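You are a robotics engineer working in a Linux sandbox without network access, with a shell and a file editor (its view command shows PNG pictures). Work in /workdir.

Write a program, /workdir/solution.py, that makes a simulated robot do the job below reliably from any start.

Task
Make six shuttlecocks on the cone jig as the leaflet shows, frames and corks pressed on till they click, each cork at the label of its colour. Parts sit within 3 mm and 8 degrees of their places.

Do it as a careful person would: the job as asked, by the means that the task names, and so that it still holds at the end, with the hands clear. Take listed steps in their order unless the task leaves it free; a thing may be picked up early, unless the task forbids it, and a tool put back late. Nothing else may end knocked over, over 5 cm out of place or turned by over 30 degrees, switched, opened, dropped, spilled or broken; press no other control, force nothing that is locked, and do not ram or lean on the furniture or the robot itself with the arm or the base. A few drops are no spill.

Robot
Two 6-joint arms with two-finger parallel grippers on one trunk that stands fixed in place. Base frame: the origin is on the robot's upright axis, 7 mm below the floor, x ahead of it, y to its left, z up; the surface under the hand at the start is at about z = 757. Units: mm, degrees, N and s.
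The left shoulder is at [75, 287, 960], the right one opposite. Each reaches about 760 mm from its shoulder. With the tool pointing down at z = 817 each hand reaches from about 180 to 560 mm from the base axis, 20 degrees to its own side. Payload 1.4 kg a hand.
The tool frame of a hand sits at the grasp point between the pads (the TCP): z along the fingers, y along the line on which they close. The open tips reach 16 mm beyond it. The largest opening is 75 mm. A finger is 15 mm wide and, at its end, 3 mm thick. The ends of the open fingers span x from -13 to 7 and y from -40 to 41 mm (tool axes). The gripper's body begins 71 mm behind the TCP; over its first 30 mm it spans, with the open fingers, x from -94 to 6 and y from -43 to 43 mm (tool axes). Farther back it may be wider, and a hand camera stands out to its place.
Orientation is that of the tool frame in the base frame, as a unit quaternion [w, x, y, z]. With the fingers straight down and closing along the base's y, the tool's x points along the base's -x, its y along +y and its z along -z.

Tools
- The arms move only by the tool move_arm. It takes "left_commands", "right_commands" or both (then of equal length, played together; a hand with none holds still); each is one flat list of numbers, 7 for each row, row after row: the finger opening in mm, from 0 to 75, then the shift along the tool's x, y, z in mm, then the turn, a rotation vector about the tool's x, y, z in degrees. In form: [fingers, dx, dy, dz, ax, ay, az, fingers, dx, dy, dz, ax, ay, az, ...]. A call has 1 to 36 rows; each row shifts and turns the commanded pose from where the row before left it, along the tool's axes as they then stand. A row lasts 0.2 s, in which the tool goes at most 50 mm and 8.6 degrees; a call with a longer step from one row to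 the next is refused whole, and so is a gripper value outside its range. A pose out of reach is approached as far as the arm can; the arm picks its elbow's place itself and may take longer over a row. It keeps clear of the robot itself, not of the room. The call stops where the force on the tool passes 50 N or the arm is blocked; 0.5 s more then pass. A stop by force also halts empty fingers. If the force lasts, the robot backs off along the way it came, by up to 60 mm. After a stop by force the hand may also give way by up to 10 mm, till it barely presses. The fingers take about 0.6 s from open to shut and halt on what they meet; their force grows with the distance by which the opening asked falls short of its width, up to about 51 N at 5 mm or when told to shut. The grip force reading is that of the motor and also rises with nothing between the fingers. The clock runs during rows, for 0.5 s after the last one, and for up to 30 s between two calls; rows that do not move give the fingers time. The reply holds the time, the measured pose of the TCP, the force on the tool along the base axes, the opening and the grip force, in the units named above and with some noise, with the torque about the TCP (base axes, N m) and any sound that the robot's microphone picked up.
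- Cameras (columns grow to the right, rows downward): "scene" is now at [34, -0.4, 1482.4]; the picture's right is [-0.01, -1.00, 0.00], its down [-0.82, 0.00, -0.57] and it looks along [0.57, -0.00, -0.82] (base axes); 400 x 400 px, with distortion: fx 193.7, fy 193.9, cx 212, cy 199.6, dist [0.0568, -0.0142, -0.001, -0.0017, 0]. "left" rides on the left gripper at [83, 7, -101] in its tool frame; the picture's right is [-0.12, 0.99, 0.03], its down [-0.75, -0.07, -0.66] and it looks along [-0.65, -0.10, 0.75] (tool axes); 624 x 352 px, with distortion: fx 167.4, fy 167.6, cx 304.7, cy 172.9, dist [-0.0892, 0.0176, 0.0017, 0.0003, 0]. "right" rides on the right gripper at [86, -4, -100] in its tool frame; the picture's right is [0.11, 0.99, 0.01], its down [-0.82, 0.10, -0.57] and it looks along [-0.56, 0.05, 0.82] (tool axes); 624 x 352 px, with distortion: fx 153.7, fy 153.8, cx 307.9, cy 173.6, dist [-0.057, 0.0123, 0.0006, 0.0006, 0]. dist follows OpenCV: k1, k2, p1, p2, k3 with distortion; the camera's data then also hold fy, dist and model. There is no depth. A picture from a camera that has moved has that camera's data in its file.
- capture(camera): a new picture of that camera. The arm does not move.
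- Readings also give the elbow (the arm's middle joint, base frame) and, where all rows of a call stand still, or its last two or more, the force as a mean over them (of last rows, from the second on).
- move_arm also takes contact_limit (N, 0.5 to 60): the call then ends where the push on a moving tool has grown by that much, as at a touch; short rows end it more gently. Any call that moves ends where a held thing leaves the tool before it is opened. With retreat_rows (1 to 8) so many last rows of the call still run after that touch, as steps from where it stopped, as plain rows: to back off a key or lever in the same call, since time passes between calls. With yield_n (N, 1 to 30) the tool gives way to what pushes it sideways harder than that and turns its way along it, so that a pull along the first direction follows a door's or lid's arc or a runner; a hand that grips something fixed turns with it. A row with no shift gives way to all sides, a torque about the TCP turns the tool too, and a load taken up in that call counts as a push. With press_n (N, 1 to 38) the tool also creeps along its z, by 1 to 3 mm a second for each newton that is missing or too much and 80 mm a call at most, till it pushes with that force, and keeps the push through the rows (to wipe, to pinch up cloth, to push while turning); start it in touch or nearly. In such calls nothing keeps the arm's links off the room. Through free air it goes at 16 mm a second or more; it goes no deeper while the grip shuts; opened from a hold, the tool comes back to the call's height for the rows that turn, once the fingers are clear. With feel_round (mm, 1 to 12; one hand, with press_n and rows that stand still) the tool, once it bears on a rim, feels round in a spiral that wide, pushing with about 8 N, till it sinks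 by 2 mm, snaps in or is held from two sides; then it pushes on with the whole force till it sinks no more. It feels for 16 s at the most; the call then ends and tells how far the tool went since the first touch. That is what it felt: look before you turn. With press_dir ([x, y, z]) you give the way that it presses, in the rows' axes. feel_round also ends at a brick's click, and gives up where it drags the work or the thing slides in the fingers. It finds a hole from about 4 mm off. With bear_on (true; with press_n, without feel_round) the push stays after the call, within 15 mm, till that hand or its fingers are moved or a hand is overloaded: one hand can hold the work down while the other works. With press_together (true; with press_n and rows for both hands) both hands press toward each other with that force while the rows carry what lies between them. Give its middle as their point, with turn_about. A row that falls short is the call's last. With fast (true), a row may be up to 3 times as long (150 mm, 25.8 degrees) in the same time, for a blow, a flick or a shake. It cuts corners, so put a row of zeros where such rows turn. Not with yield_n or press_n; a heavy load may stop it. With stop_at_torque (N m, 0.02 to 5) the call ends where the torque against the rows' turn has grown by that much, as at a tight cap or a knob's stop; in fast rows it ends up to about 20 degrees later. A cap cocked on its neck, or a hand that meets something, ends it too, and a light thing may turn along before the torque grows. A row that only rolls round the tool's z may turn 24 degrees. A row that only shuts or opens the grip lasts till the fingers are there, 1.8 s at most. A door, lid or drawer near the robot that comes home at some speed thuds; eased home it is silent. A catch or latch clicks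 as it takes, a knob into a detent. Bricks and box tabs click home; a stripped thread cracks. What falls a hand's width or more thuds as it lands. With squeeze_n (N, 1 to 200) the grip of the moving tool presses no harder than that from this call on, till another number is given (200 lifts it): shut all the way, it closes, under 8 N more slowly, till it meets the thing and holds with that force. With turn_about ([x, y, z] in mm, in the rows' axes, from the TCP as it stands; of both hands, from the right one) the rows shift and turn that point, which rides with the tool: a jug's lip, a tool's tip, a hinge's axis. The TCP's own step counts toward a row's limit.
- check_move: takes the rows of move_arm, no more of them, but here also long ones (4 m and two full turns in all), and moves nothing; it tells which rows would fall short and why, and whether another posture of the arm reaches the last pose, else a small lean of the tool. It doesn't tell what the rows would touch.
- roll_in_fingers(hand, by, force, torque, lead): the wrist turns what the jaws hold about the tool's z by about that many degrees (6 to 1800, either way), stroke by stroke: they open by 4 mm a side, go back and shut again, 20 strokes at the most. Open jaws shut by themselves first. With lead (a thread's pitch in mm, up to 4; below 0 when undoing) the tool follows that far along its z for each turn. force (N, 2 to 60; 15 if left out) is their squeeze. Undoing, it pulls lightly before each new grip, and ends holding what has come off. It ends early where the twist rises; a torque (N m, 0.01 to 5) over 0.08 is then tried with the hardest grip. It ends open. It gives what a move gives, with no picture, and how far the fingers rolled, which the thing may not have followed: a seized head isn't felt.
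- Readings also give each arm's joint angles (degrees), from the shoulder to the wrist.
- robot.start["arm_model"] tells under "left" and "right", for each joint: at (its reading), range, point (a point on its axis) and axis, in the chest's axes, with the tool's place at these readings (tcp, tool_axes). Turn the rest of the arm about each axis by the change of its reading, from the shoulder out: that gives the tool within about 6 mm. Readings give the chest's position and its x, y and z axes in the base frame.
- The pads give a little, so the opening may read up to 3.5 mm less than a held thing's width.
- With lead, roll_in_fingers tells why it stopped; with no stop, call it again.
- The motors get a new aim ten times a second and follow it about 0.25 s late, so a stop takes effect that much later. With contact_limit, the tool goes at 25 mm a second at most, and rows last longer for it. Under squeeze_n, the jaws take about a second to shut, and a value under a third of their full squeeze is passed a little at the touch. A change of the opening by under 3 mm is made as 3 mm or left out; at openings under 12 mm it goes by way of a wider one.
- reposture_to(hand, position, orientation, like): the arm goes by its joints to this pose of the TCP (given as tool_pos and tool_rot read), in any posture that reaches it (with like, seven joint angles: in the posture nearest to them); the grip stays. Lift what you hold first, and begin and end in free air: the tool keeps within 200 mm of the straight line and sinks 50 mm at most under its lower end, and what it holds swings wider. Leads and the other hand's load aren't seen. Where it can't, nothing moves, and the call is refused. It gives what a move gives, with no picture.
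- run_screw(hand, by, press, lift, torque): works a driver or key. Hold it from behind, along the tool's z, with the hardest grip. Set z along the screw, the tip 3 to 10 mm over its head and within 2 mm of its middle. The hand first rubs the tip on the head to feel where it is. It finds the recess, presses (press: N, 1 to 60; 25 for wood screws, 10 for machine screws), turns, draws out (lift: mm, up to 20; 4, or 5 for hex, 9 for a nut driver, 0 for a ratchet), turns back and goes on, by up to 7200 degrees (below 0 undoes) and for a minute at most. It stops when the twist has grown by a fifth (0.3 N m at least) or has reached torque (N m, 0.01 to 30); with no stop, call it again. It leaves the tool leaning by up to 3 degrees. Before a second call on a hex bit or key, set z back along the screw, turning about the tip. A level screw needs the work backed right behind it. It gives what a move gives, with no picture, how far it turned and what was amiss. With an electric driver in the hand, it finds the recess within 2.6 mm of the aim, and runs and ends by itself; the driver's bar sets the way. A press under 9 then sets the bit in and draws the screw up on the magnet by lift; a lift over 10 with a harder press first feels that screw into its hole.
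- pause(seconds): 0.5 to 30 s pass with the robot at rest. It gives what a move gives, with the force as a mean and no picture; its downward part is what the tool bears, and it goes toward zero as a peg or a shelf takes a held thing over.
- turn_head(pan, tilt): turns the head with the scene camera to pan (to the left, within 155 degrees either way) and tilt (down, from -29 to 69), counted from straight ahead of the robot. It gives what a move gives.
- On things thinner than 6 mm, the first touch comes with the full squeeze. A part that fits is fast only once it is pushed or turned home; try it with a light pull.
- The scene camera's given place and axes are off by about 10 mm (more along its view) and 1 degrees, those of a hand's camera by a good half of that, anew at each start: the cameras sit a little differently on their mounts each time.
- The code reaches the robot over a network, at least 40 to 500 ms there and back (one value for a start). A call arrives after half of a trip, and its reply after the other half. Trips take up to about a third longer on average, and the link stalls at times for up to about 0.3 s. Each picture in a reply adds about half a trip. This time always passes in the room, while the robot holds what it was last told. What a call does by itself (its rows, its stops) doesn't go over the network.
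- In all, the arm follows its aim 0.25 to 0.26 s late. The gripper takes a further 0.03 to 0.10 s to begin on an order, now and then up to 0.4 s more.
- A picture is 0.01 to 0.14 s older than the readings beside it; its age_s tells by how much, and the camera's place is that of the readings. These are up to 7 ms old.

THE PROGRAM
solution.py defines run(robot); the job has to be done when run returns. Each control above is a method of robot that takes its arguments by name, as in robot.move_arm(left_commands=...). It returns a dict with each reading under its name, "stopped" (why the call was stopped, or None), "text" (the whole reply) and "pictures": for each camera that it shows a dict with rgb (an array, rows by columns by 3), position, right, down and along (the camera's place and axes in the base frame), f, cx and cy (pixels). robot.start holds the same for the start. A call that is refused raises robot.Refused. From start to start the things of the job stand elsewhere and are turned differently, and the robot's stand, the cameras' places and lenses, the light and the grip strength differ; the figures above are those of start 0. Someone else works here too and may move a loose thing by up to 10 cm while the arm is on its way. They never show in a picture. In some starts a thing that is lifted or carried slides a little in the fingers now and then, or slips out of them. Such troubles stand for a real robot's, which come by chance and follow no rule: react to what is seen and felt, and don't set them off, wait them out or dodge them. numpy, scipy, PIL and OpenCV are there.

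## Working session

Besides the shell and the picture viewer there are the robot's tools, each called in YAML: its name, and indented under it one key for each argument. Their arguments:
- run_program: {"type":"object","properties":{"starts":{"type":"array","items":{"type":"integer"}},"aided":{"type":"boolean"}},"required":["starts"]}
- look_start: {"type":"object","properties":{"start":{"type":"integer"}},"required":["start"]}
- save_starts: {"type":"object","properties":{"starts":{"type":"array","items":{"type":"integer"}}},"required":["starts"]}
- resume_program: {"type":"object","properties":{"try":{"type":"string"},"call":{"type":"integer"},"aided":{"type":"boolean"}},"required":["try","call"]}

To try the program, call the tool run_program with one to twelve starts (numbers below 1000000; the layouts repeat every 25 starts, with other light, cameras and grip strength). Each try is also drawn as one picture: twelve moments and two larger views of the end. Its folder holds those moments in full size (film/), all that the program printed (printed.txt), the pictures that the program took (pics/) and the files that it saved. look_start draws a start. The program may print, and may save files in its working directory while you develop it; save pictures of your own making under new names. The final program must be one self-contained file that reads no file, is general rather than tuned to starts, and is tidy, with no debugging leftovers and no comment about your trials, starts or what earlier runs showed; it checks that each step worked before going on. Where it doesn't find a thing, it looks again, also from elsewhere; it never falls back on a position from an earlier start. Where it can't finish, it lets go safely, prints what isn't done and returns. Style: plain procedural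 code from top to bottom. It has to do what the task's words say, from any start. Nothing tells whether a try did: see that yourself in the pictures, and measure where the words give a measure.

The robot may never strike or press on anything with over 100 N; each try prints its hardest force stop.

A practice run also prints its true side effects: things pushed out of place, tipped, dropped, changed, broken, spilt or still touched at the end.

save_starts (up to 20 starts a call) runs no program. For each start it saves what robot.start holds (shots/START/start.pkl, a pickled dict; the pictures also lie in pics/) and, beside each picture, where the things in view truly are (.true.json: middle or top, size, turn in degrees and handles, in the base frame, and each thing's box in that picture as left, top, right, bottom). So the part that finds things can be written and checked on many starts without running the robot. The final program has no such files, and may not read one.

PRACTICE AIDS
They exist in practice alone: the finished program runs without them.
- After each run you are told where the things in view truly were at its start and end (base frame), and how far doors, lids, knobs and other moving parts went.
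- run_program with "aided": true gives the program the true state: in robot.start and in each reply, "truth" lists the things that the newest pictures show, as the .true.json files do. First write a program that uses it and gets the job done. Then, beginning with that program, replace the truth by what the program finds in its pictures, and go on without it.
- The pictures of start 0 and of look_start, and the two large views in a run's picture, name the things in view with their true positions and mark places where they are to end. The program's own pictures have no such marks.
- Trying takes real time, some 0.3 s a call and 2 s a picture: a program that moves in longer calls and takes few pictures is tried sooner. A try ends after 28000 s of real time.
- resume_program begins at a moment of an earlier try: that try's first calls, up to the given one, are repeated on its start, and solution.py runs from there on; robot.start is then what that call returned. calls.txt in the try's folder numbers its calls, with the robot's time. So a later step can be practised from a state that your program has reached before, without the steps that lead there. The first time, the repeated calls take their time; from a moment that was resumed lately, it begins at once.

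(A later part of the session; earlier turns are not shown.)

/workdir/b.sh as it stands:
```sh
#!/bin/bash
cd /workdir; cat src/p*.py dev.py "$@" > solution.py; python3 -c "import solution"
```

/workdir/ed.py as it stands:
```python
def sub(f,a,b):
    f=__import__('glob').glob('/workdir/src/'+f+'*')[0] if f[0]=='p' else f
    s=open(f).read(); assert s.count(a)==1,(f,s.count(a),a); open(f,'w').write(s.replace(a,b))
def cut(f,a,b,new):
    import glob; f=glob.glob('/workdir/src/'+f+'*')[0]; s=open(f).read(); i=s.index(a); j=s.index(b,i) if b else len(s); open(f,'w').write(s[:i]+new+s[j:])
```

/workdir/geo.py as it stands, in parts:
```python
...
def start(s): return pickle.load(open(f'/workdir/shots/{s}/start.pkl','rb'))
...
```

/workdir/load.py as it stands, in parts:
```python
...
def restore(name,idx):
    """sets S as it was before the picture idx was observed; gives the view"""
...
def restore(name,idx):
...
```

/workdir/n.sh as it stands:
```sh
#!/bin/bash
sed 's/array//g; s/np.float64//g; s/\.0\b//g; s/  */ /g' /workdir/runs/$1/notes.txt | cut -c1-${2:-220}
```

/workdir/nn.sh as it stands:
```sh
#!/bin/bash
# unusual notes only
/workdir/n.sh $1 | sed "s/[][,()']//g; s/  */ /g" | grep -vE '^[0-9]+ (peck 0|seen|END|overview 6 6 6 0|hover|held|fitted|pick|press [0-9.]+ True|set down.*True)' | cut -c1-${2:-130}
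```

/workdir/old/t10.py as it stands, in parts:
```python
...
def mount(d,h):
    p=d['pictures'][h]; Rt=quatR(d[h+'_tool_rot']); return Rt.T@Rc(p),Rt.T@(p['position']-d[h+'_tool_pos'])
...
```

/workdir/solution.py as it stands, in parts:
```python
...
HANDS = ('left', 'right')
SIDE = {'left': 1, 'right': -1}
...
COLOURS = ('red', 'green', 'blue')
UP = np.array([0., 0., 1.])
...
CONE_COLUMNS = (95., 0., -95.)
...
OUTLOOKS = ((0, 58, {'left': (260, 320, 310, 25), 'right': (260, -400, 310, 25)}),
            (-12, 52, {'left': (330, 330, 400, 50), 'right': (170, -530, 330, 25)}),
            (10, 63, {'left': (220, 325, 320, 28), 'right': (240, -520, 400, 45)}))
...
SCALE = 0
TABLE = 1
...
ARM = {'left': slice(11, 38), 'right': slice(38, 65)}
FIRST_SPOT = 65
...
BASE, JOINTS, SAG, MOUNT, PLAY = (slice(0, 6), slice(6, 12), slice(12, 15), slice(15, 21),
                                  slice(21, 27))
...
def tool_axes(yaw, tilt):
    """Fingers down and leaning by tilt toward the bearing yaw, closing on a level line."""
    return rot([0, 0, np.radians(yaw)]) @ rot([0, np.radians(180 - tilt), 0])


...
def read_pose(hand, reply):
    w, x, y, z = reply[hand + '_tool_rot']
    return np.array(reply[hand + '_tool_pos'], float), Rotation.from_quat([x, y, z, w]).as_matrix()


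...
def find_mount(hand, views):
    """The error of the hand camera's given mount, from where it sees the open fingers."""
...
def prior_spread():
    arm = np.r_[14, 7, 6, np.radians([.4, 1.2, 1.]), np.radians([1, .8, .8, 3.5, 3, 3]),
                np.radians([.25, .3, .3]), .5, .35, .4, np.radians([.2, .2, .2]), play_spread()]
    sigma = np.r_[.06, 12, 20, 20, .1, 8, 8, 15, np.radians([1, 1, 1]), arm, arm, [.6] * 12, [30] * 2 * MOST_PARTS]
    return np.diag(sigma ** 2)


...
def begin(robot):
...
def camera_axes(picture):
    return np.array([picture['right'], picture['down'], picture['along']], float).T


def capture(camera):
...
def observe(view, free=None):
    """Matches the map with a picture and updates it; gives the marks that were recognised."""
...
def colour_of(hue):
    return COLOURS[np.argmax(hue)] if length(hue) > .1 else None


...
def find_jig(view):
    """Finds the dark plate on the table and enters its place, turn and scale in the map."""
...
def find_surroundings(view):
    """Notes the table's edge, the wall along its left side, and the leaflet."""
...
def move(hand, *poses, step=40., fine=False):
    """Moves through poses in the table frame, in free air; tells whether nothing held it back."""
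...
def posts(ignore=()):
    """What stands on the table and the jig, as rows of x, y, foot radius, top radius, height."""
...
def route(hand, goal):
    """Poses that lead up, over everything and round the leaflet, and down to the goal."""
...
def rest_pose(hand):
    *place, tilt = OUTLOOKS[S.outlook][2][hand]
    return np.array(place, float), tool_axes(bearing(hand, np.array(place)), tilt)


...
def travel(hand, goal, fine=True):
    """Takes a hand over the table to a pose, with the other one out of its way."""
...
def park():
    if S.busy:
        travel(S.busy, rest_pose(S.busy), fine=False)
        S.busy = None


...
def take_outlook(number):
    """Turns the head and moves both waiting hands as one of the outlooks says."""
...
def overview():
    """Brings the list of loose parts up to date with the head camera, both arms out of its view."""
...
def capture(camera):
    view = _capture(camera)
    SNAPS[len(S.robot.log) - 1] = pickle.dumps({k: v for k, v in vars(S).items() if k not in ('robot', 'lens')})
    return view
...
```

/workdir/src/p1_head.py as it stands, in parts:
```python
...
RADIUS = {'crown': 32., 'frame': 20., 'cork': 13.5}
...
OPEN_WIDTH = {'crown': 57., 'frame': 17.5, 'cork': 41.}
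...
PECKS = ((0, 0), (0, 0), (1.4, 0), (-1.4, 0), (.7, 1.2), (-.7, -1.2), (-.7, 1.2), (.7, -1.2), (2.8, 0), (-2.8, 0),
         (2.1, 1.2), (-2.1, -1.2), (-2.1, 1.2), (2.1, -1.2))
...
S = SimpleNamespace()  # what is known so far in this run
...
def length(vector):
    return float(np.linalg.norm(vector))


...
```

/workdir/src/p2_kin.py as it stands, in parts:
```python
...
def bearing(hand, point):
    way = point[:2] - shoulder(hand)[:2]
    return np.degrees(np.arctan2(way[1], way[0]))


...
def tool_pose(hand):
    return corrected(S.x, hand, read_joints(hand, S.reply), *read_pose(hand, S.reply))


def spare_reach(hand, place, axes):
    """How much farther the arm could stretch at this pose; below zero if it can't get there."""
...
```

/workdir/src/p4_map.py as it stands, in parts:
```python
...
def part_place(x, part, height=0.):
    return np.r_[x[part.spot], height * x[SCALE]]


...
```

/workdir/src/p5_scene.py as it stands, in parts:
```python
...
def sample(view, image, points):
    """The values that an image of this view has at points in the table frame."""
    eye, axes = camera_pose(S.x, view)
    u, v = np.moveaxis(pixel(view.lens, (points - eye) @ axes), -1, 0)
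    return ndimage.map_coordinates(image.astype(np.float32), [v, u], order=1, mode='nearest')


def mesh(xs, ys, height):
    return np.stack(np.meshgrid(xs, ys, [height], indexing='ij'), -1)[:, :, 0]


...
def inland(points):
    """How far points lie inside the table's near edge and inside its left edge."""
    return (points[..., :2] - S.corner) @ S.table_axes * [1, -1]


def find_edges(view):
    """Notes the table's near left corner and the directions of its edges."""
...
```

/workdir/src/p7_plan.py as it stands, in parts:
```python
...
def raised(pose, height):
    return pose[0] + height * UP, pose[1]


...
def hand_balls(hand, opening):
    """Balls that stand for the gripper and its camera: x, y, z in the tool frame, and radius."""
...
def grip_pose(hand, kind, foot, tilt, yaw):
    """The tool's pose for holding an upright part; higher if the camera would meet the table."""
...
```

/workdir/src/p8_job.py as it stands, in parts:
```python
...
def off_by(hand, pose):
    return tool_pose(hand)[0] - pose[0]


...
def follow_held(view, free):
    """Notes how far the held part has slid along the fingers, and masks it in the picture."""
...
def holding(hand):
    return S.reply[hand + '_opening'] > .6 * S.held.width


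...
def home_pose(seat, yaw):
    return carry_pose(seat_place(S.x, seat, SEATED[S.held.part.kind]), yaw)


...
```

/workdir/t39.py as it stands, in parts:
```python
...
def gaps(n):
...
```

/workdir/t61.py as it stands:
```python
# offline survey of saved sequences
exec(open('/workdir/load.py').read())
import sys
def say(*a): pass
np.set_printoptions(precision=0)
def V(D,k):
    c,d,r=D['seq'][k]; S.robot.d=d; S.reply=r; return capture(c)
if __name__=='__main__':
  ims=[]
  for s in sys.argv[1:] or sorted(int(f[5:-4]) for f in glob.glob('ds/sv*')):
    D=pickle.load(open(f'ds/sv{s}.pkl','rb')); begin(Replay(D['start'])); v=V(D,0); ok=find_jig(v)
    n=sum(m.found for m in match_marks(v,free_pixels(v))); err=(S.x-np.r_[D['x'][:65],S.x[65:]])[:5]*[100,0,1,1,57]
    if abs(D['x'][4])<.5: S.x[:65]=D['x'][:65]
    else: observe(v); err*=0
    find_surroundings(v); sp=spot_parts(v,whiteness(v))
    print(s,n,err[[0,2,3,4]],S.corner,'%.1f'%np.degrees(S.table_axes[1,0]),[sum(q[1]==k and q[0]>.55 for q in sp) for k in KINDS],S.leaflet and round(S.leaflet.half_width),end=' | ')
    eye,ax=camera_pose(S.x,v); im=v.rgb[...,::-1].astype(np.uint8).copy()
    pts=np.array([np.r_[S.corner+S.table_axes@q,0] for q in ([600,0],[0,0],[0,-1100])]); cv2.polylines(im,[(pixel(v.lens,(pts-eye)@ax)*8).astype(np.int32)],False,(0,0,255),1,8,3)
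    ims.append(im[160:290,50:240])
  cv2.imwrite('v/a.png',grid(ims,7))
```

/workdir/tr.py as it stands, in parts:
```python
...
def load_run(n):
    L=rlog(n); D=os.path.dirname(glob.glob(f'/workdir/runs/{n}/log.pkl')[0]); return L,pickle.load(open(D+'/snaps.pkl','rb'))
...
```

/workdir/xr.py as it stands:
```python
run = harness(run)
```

View /workdir/v/a.png

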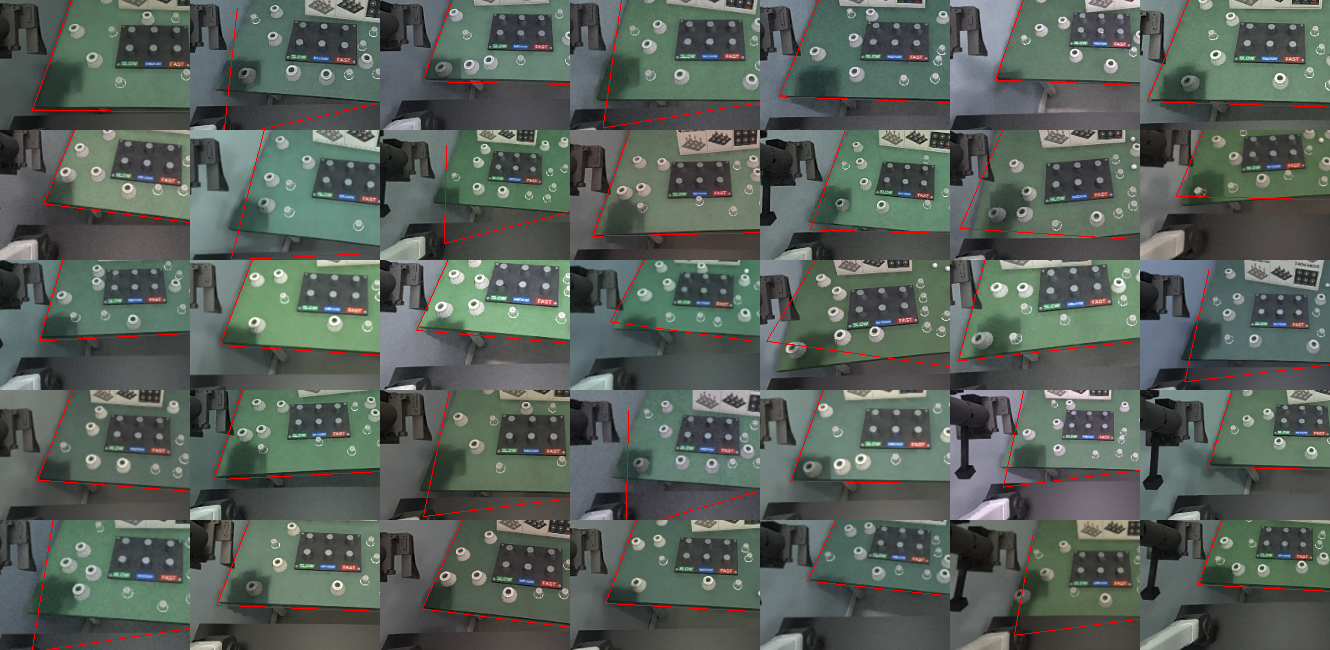

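```bash
cd /workdir && python3 - <<'E'
from ed import sub, cut
sub('p5',"profile = np.median(sample(view, greenness, middle + points), 1)","profile = sample(view, greenness, middle + points).mean(1)")
E
python3 t61.py
```

```text
0 9 [ 0.  0.  0. -0.] [198. 455.] -0.5 [6, 6, 6] 209 | 1 9 [ 2.  4.  1. -1.] [239. 460.] -4.0 [6, 6, 6] 228 | 2 9 [0. 0. 0. 0.] [271. 448.] -1.5 [6, 6, 6] 214 | 3 9 [ -4. -13.  -5.  -1.] [206. 444.] -0.5 [6, 7, 6] 213 | 4 9 [-0.  0.  0.  0.] [262. 502.] -2.0 [6, 7, 7] 207 | 5 9 [ 4.  9.  5. -1.] [319. 418.] -2.5 [6, 6, 6] 210 | 7 9 [0. 0. 0. 0.] [264. 488.] -1.5 [6, 6, 6] 217 | 8 9 [ -0.  16. -24.  -1.] [280. 420.] -6.0 [6, 6, 6] 209 | 9 9 [ 0.  4.  1. -1.] [257. 432.] -6.0 [6, 6, 6] 227 | 10 9 [-0. 14. 10. -1.] [286. 438.] -4.5 [6, 6, 6] 196 | 11 9 [ 0. -6.  8. -2.] [230. 480.] 2.5 [6, 5, 7] 212 | 12 9 [ -5. -13.  -3.  -2.] [210. 450.] -2.0 [6, 6, 8] 219 | 13 9 [-1. 13. -8. -1.] [156. 489.] 5.0 [6, 6, 6] 202 | 14 9 [ 4. 22.  3. -3.] [217. 472.] 4.5 [6, 6, 6] 216 | 15 9 [-0. -1.  8. -3.] [251. 458.] 3.0 [6, 5, 7] 217 | 16 9 [-0.  5.  5. -0.] [304. 434.] -3.5 [6, 6, 6] 206 | 17 9 [ 1. -1. -7.  0.] [336. 483.] -6.5 [6, 6, 6] 205 | 18 9 [ 4. 12. 22. -2.] [308. 491.] -4.0 [6, 6, 6] 207 | 19 9 [ 4.  3. 13.  1.] [204. 500.] 5.0 [6, 6, 6] 200 | 23 9 [ 2. -0.  5. -1.] [212. 493.] 5.5 [6, 6, 6] 205 | 103 9 [ 2. -6.  8. -3.] [198. 438.] -1.0 [6, 6, 6] 212 | 110 9 [ 0. -0. -2. -1.] [283. 437.] -4.5 [6, 7, 6] 197 | 111 9 [ 0.  8.  0. -2.] [237. 477.] 2.5 [6, 5, 7] 211 | 125 9 [ 1.  0. -2. -3.] [209. 447.] -1.0 [6, 6, 6] 205 | 126 9 [ 2.  9.  7. -0.] [250. 459.] -5.0 [6, 6, 6] 229 | 127 9 [ 1. 10. 10. -0.] [268. 456.] -1.5 [6, 6, 6] 213 | 129 9 [ 3.  7. -3. -1.] [269. 491.] -2.5 [6, 5, 7] 210 | 130 9 [ -2. -10.  -9.  -3.] [323. 417.] -3.0 [6, 6, 6] 210 | 131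 9 [-1.  2. -1. -2.] [245. 462.] -4.0 [6, 6, 6] 202 | 132 9 [ 2. 10.  1. -2.] [262. 476.] -2.0 [6, 6, 6] 216 | 133 9 [ 0. -0.  0. -0.] [254. 436.] -6.0 [6, 6, 6] 213 | 141 9 [-3. -5. -4.  0.] [306. 438.] -4.0 [6, 6, 6] 206 | 145 9 [-1. -6.  2. -3.] [330. 469.] -4.5 [6, 6, 6] 212 | 146 9 [ 3. 12. -1. -1.] [187. 444.] -1.0 [6, 6, 6] 220 | 147 9 [  3.  32. -14.  -2.] [292. 463.] -4.0 [6, 6, 5] 206 | 
```

View /workdir/v/a.png

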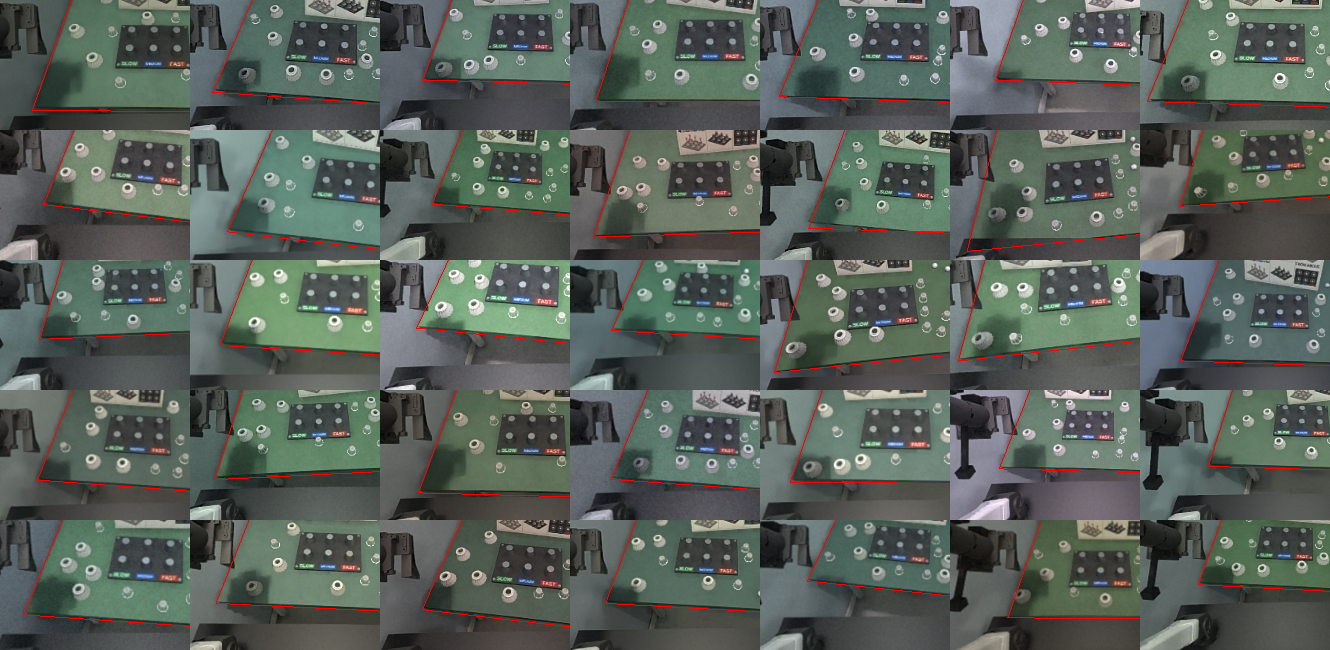

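```bash
cd /workdir && head -20 tr.py; cat > t63.py <<'E'
exec(open('/workdir/tr.py').read().split("if __name__")[0])
import sys
def say(*a): pass
np.set_printoptions(precision=0)
for D in sorted(glob.glob('runs/0*/snaps.pkl')):
    n=D.split('/')[1]; s=int(n.split('start')[1])
    if int(n[:3])<16 or int(n[:3]) in (18,19) or s%25 not in (21,22,2,11,8): continue
    L,SN=load_run(n); I=[i for i in sorted(SN) if L[i][1]['camera']=='scene']
    v=restore(n,I[0]); S.x=pickle.loads(SN[max(SN)])['x']; find_edges(v)
    out=[]
    for i,(nm,kw,d) in enumerate(L):
        if nm=='move_arm' and 'left_commands' in kw:
            S.reply=d; p,R=tool_pose('left'); b=hand_balls('left',d['left_opening']); g=inland(p+b[:,:3]@R.T)[:,1]-b[:,3]; k=g.argmin()
            if g[k]<3: out.append('%d:%.0f(b%d z%.0f)F%.0f'%(i,-g[k],k,(p+R@b[k,:3])[2],d['left_contact_force'][1]))
    print(n,S.corner,' '.join(out[:40]))
E
python3 t63.py
```

```text
# python3 tr.py RUN a b : held part truth vs estimate at each picture
exec(open('/workdir/load.py').read())
import sys
np.set_printoptions(precision=1)
def kind_of(t): return 'cork' if 'cork' in t['name'] else KIND.get(t['name'])
def load_run(n):
    L=rlog(n); D=os.path.dirname(glob.glob(f'/workdir/runs/{n}/log.pkl')[0]); return L,pickle.load(open(D+'/snaps.pkl','rb'))
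if __name__=='__main__':
    n,a,b=sys.argv[1],int(sys.argv[2]),int(sys.argv[3])
    L,SN=load_run(n)
    for i in range(a,min(b+1,len(L))):
        nm,kw,d=L[i]
        if nm=='capture' and kw['camera']!='scene':
            vars(S).update(pickle.loads(SN[i])); h=kw['camera']; p,R=tool_pose(h)
            T=[t for t in d.get('truth',[]) if kind_of(t)]
            T.sort(key=lambda t:length(np.array(t['centre'])-p-[0,0,750]))
            print(i,h[0],'tcp',p,'tilt %.0f'%tilt_of(R),'op',S.reply[h+'_opening'],'foot',(p+R@S.held.foot) if S.held else '-','|',' '.join('%s%s t%s'%(kind_of(t),np.array(t['centre']).astype(int),t.get('tilt')) for t in T[:2]))
        elif len(sys.argv)>4 and nm=='move_arm':
            h='left' if 'left_commands' in kw else 'right'
            print('   ',i,np.array(d[h+'_tool_pos']),np.array(d.get(h+'_mean force') or d[h+'_contact_force']),d[h+'_opening'],d['text'].partition('heard')[2][:12].strip(),(d['stopped'] or '')[:50])
016_start2 [-322.  432.] 
016_start8 [-179.  472.] 
017_start8 [280. 420.] 114:-2(b4 z133)F0 116:-3(b4 z110)F-0
020_start11 [230. 480.] 
021_start111 [233. 476.] 
022_start111 [237. 477.] 
023_start127 [268. 456.] 34:12(b7 z291)F2 36:9(b4 z168)F0 98:-3(b5 z180)F2 99:-2(b5 z243)F-0 485:12(b19 z217)F-21 486:12(b19 z217)F-21 488:10(b19 z269)F-2
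023_start133 [ 184. -313.] 1:665(b4 z329)F-1 6:613(b32 z281)F1 8:478(b32 z244)F1 10:517(b4 z160)F-0 12:655(b4 z166)F-0 14:662(b32 z212)F-1 15:667(b4 z336)F0 28:663(b7 z473)F1 29:346(b32 z173)F0 31:345(b32 z183)F0 32:666(b5 z390)F0 52:668(b5 z390)F0 53:453(b4 z114)F0 55:457(b13 z250)F-0 56:667(b7 z478)F-2 58:667(b7 z478)F-0 59:407(b32 z160)F0 61:408(b32 z173)F5 62:668(b5 z395)F-1 64:667(b5 z395)F0 65:313(b30 z152)F0 67:316(b30 z185)F-0 68:669(b5 z400)F0 82:669(b5 z400)F0 83:435(b32 z92)F-6 84:437(b32 z96)F0 86:438(b32 z134)F2 87:669(b5 z405)F0 89:669(b5 z404)F0 90:478(b32 z166)F0 93:481(b32 z207)F2 94:667(b7 z487)F-1 101:667(b7 z487)F-0 102:458(b32 z161)F1 103:458(b32 z159)F5 105:454(b32 z178)F1 106:674(b4 z347)F-0 166:674(b4 z347)F-0 167:663(b4 z131)F0 169:663(b4 z160)F-0
023_start146 [187. 444.] 148:19(b4 z137)F-1 150:19(b4 z114)F-2 152:19(b4 z113)F-2 154:20(b4 z113)F-4 156:19(b4 z113)F-6 158:22(b4 z105)F-9 159:22(b4 z104)F-8 160:22(b4 z104)F-7 161:22(b4 z103)F-8 162:26(b4 z103)F-9 163:18(b4 z126)F-3 164:15(b4 z152)F-1 165:20(b4 z138)F-8 167:22(b4 z126)F-0 169:24(b4 z126)F-2 170:21(b4 z136)F1 171:16(b4 z157)F3 172:21(b4 z140)F-5 174:21(b4 z124)F-0 176:24(b4 z124)F-1 177:22(b4 z136)F-0 178:16(b4 z152)F-3 179:16(b4 z154)F-2 180:22(b4 z140)F-4 182:25(b4 z120)F-6 184:25(b4 z117)F-6 185:24(b4 z135)F-2 186:23(b4 z153)F-2 219:14(b5 z188)F-1 222:15(b5 z197)F-1 260:14(b5 z189)F-2 262:19(b5 z164)F0 264:19(b5 z165)F-0 265:19(b5 z195)F0 266:15(b5 z203)F-3 369:11(b5 z175)F1 371:10(b5 z153)F-1 373:10(b5 z142)F0 374:11(b5 z142)F-0 375:11(b5 z142)F-0
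023_start147 [292. 463.] 82:10(b5 z188)F0 84:11(b5 z167)F-1 86:11(b5 z165)F-2 88:11(b5 z165)F-1 90:11(b5 z166)F-2 92:12(b5 z161)F-2 93:12(b5 z159)F-2 94:12(b5 z156)F-3 95:13(b5 z156)F-5 96:20(b5 z155)F-1 97:20(b5 z155)F-2 99:20(b5 z164)F-1 100:21(b5 z217)F-4 101:21(b5 z226)F-3
```

```bash
cd /workdir && python3 - <<'E'
from ed import sub, cut
sub('p7',"    gaps.append(np.polyval(S.wall, x) + 25 - y)\n","    gaps.append(inland(points)[:, 1] + WALL_GAP)\n")
sub('p7',"""    grid = np.array([[x, y, 5.] for x in range(260, 620, 20) for y in range(-420, 361, 20)
                     if cv2.pointPolygonTest(S.table_edge, (x, y), True) > RADIUS[part.kind] + 35])
""","""    grid = mesh(np.arange(260, 620, 20), np.arange(-420, 361, 20), 5.)
    grid = grid[inland(grid).min(-1) > RADIUS[part.kind] + 35]
""")
sub('p1',"LEAFLET_LEAN = np.radians(27)\n","LEAFLET_LEAN = np.radians(27)\nWALL_GAP = 8.  # from the table's left edge\n")
E
cat > t64.py <<'E'
exec(open('/workdir/tr.py').read().split("if __name__")[0])
import sys
def say(*a): pass
np.set_printoptions(precision=0)
for n in ('023_start146','023_start147','023_start127'):
    L,SN=load_run(n); I=[i for i in sorted(SN) if L[i][1]['camera']=='scene']
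    v=restore(n,I[0]); restore(n,[i for i in sorted(SN) if i>I[2]][0]); find_edges(v)
    for p in S.parts:
        f=part_place(S.x,p)
        if inland(f)[1]<75:
            print(n,p.kind,f,inland(f),'bearing %.0f'%bearing('left',f))
            for tilt in (12,20,28,36,44,52):
                row=[]
                for sw in (-30,0,15,30,50,60,70,80,90,110):
                    pose=grip_pose('left',p.kind,f,tilt,bearing('left',f)+sw); b=hand_balls('left',OPEN_WIDTH[p.kind]*S.x[0]); g=inland(pose[0]+b[:,:3]@pose[1].T)[:,1]-b[:,3]
                    row.append('%4.0f%s'%(-g.min(),' ' if spare_reach('left',*pose)>2 else 'x'))
                print('  ',tilt,''.join(row))
E
python3 t64.py
```

```text
023_start146 frame [516. 392.   0.] [334.  50.] bearing 11
   12    8   10   25   36   41   39   35   31   37   40 
   20   12    7   19   26   28   26   21   17   23   29x
   28   19    4   12   16   14   11    5    1    8   15x
   36   25    1    4    5   -0   -5  -11  -16   -9    1x
   44   31   -3   -3   -7  -16  -22  -29  -33  -26  -14x
   52   35   -7  -12  -19  -32  -39  -43  -45  -43x -29x
023_start146 crown [275. 406.   0.] [93. 38.] bearing 26
   12   18   37   47   52   48   43   45   50   52   48 
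   20   19   31   38   40   35   29   31   37   39   38x
   28   19   24x  28x  27   20   13   16   21   25   28x
   36   19x  16x  16x  13x   3   -3   -1    5   10   16x
   44   20x   8x   5x  -2x -14x -21  -18  -11   -5x   4x
   52   20x   0x  -7x -16x -26x -32  -30  -25x -20x  -8x
023_start147 frame [420. 379.   0.] [125.  72.] bearing 12
   12  -15   -7    7   16   18   16   10   12   16   18x
   20  -12  -11   -0    6    6    2   -3   -2    3    7x
   28   -8  -15   -8   -6   -9  -13  -19  -18  -12   -6x
   36   -3  -20  -17  -18  -24  -29  -36  -35  -28  -19x
   44    1  -25  -26  -30  -40  -46  -53  -52  -45x -34x
   52    5  -30  -35  -43  -56  -64  -66  -66  -62x -48x
023_start127 crown [620. 401.   0.] [354.  53.] bearing 10
   12   14x   6x  21x  31x  36x  35x  30x  26x  32x  36x
   20   17x   3   15x  22x  24x  21x  17x  12x  18x  24x
   28   20   -0    8   12   10    7x   1x  -4x   3x  11x
   36   23   -3    0    1   -5   -9  -15x -21x -14x  -4x
   44   28   -7   -7  -11  -20  -26  -33x -38x -31x -19x
   52   33   -8  -15  -23  -34  -39  -45  -49x -43x -33x
023_start127 frame [406. 464.   0.] [139.  -5.] bearing 25
   12   53   80   91   96   93   87   89   94   96   92 
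   20   54   74   82   84   79   73   75   80   83   82x
   28   56   67   71   71   64   58   60   65   69   71x
   36   57   60   60   57   48   41   43   49   54   60x
   44   58   52   48   42   31   23   25   32   38   48x
   52   59   44   37   27   13   11   12   15   22x  35x
023_start127 cork [472. 483.   0.] [205. -26.] bearing 24
   12   74   99  110  115  113  107  107  112  115  112 
   20   76   93  101  104   99   94   94   99  102  102x
   28   78   86   91   91   84   78   78   84   88   91x
   36   80   79   80   77   68   61   61   68   73   79x
   44   81   72   69   63   51   44   44   51   57   67x
   52   83   64   57   48   36   32   32   36   41x  54x
```

```bash
cd /workdir && grep -n "WALL_GAP\|S.wall\|table_edge" src/*.py; cat > e7.py <<'E'
from ed import sub, cut
sub('p1',"WALL_GAP = 8.","WALL_GAP = 6.")
sub('p7',"for swing in (0, 15, -15, 30, -30, 50, -50, 70, -70):","for swing in (0, 15, -15, 30, -30, 45, -45, 60, -60, 75, -75):")
sub('p7','''def aloft(hand, place, yaw, tilt):''','''def off_wall(hand, pose):
    """The pose, shifted sideways as far as it takes to keep the hand off the wall."""
    balls = hand_balls(hand, max(S.opening[hand], S.reply[hand + '_opening']))
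    room = (inland(pose[0] + balls[:, :3] @ pose[1].T)[:, 1] - balls[:, 3]).min()
    return pose[0] + [0, min(room, 0), 0], pose[1]


def aloft(hand, place, yaw, tilt):''')
sub('p7',"        pose = np.r_[place[:2], max(place[2], posts()[:, 4].max() + below + 30)], axes\n","        pose = off_wall(hand, (np.r_[place[:2], max(place[2], posts()[:, 4].max() + below + 30)], axes))\n")
sub('p8',"    travel(hand, (pose[0] + height * UP - 12 * back, pose[1]))\n","    travel(hand, off_wall(hand, (pose[0] + height * UP - 12 * back, pose[1])))\n")
# astray
sub('p6',"""            S.aim[hand] = read_pose(hand, S.reply)
            return False""","""            S.aim[hand], S.astray[hand] = read_pose(hand, S.reply), True
            return False""")
sub('p6',"""            say('HELD BACK', read_place - place)
""","""            say('HELD BACK', read_place - place)
            S.astray[hand] = True
""")
cut('p8',"    poses = route(hand, goal)\n","def park",'''    if S.astray[hand]:  # the robot's commanded pose is in doubt; in free air it equals the readings
        move(hand, *route(hand, rest_pose(hand)), step=25., fine=True)
        S.aim[hand], S.astray[hand] = read_pose(hand, S.reply), False
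    poses = route(hand, goal)
    return move(hand, poses[0], step=25.) and move(hand, *poses, fine=fine)


''')
sub('p8',"""        if seat.seen is not None and seat.seen < seat.level:
            seat.level, seat.failures, S.stale = seat.seen, seat.failures + 1, True""","""        if seat.level and seat.seen == 0:
            seat.level, seat.failures, S.stale = 0, seat.failures + 1, True""")
sub('p8',"if likeness > .55 and 170 < place[0] < 860 and place[1] > -700]","if likeness > .55 and inland(place).min() > 8 and place[0] < 860 and place[1] > -700]")
cut('p8',"def survey():","def visit",'''def calibrate(hand):
    """Measures an arm's errors with its camera; tells whether that saw the jig where it is mapped."""
    views, S.busy = [], hand
    for x, y, z, tilt, swing in CALIBRATION_POSES:
        place = np.array([x, y * SIDE[hand], z], float)
        move(hand, (place, tool_axes(bearing(hand, place) + swing * SIDE[hand], tilt)))
        views.append(capture(hand))
    S.x[ARM[hand]][MOUNT] = find_mount(hand, views)
    counts = [sum(not mark.part for mark in observe(view)) for view in views]
    say('  calibrated' if sum(counts) > 19 else 'CALIBRATED', hand, counts)
    park()
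    return sum(counts) >= 10


def survey(outlook):
    """Maps the table afresh, from the head and from each hand; tells whether the map is sound."""
    clear_map()
    take_outlook(outlook)
    view = capture('scene')
    if not find_jig(view):
        return False
    observe(view)
    find_surroundings(view)
    overview()
    if not all(calibrate(hand) for hand in HANDS):
        return False
    find_surroundings(view)
    overview()
    return {colour_of(hue) for hue in S.label_hues.values()} == set(COLOURS)


''')
sub('p1',"\n# The arms.\n","""
# Poses from which the left hand looks at the jig, mirrored for the right one: x, y, z, tilt, swing.
CALIBRATION_POSES = ((400, 250, 210, 10, -15), (420, 100, 170, 10, 0), (330, 150, 130, 20, 25), (430, 300, 130, 5, -20))

# The arms.
""")
sub('p8',"    if not survey():\n","    if not any(survey(outlook) for outlook in range(len(OUTLOOKS))):\n")
cut('p4',"def begin(robot):","def camera_axes",'''def begin(robot):
    S.robot, S.reply = robot, robot.start
    S.held = S.busy = None
    S.lens, S.mount, S.clicks = {}, {}, 0
    S.opening, S.astray = dict.fromkeys(HANDS, 75.), dict.fromkeys(HANDS, False)
    S.aim = {hand: read_pose(hand, S.reply) for hand in HANDS}
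    for hand, (place, axes) in S.aim.items():
        picture = robot.start['pictures'][hand]
        S.mount[hand] = axes.T @ (picture['position'] - place), axes.T @ camera_axes(picture)


def clear_map():
    S.P = prior_spread()
    S.x = np.zeros(len(S.P))
    S.x[[SCALE, TABLE]] = 1., 750.
    for hand in HANDS:
        S.x[ARM[hand]][SAG] = np.radians([.4, .2, .4])
    S.last_joints = {hand: np.zeros(6) for hand in HANDS}
    S.label_hues = {column: np.zeros(3) for column in CONE_COLUMNS}
    spots = (slice(at, at + 2) for at in range(FIRST_SPOT, len(S.x), 2))
    S.seats = [SimpleNamespace(row=row, column=column, level=0, seen=0, failures=0, spot=next(spots))
               for row in CONE_ROWS for column in CONE_COLUMNS]
    S.spots, S.parts, S.strays, S.stale, S.leaflet = list(spots), [], [], False, None


''')
E
python3 e7.py && sed -i 's/(peck 0|seen|/(peck 0|calibrated|seen|/' nn.sh && ./b.sh xr.py; grep -n "def survey" -A22 runs/023_start146/solution.py | head -40
```

```text
src/p1_head.py:54:WALL_GAP = 8.  # from the table's left edge
src/p7_plan.py:39:    gaps.append(inland(points)[:, 1] + WALL_GAP)
1392:def survey():
1393-    """Maps the table from the head, then from each hand, which also measures the arms' errors."""
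1394-    for number in range(len(OUTLOOKS)):
1395-        take_outlook(number)
1396-        view = capture('scene')
1397-        if find_jig(view):
1398-            break
1399-    else:
1400-        return False
1401-    find_surroundings(view)
1402-    overview()
1403-    for hand in HANDS:
1404-        views, S.busy = [], hand
1405-        for x, y, z, tilt, swing in ((400, 250, 210, 10, -15), (420, 100, 170, 10, 0),
1406-                                     (330, 150, 130, 20, 25), (430, 300, 130, 5, -20)):
1407-            place = np.array([x, y * SIDE[hand], z], float)
1408-            move(hand, (place, tool_axes(bearing(hand, place) + swing * SIDE[hand], tilt)))
1409-            views.append(capture(hand))
1410-        S.x[ARM[hand]][MOUNT] = find_mount(hand, views)
1411-        for hand_view in views:
1412-            observe(hand_view)
1413-        park()
1414-    find_surroundings(view)
```

```bash
cd /workdir && cat > e8.py <<'E'
from ed import sub, cut
sub('p8','''"""Takes a hand over the table to a pose, with the other one out of its way."""''','''"""Takes a hand to a pose, with the other one out of its way; tells whether it got there."""''')
sub('p8',"    return move(hand, poses[0], step=25.) and move(hand, *poses, fine=fine)\n","""    move(hand, poses[0], step=25.)
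    move(hand, *poses, fine=fine)
    return length(off_by(hand, goal)) < 20
""")
sub('p8',"    travel(hand, off_wall(hand, (pose[0] + height * UP - 12 * back, pose[1])))\n","""    if not travel(hand, off_wall(hand, (pose[0] + height * UP - 12 * back, pose[1]))):
        part.failures += 1
        return False
""")
cut('p8',"    kind, heights, presses = S.held.part.kind, [], 0\n","        heights.append(",'''    kind, heights, presses, S.clicks = S.held.part.kind, [], 0, 0
    above = raised(home_pose(seat, yaw), 44. if kind == 'crown' else 24.)
    for ahead, left in PECKS:
        in_place = heights and not S.astray[hand] or travel(hand, above)
        if not in_place or presses == 3 or not holding(hand):
            break
''')
sub('p8',"""        follow_held(view, free)
    return observe(view, free)""","""        follow_held(view, free)
    agreed = observe(view, free)
    if len(agreed) < 2: say('FEW MARKS', len(agreed), bool(S.held))
    return agreed""")
E
python3 e8.py && ./b.sh xr.py && sed -n '/^def travel/,/^def park/p;/^def insert/,/^def fit_part/p' src/p8_job.py
```

```text
def travel(hand, goal, fine=True):
    """Takes a hand to a pose, with the other one out of its way; tells whether it got there."""
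    if S.busy != hand:
        park()
    S.busy = hand
    if S.astray[hand]:  # the robot's commanded pose is in doubt; in free air it equals the readings
        move(hand, *route(hand, rest_pose(hand)), step=25., fine=True)
        S.aim[hand], S.astray[hand] = read_pose(hand, S.reply), False
    poses = route(hand, goal)
    move(hand, poses[0], step=25.)
    move(hand, *poses, fine=fine)
    return length(off_by(hand, goal)) < 20


def park():
def insert(hand, seat, yaw):
    """Tries places around a seat till the held part sinks in, and presses it home."""
    kind, heights, presses, S.clicks = S.held.part.kind, [], 0, 0
    above = raised(home_pose(seat, yaw), 44. if kind == 'crown' else 24.)
    for ahead, left in PECKS:
        in_place = heights and not S.astray[hand] or travel(hand, above)
        if not in_place or presses == 3 or not holding(hand):
            break
        heights.append(peck(hand, seat, yaw, rot([0, 0, np.radians(yaw)]) @ [ahead, left, 0]))
        say('  peck', len(heights) - 1, off_by(hand, home_pose(seat, yaw)) @ rot([0, 0, np.radians(yaw)]) / S.x[SCALE])
        limit = max(ENTERED[kind] + .25 * len(heights[1:4]), min(max(heights) - 2.4, PERCHED[kind]))
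        if holding(hand) and (S.clicks or heights[-1] < limit):
            if kind == 'crown' or press(hand):
                return True
            presses += 1
            move(hand, raised(home_pose(seat, yaw), 16.), step=8., fine=True)
    return False


def fit_part(hand, seat, yaw):
```

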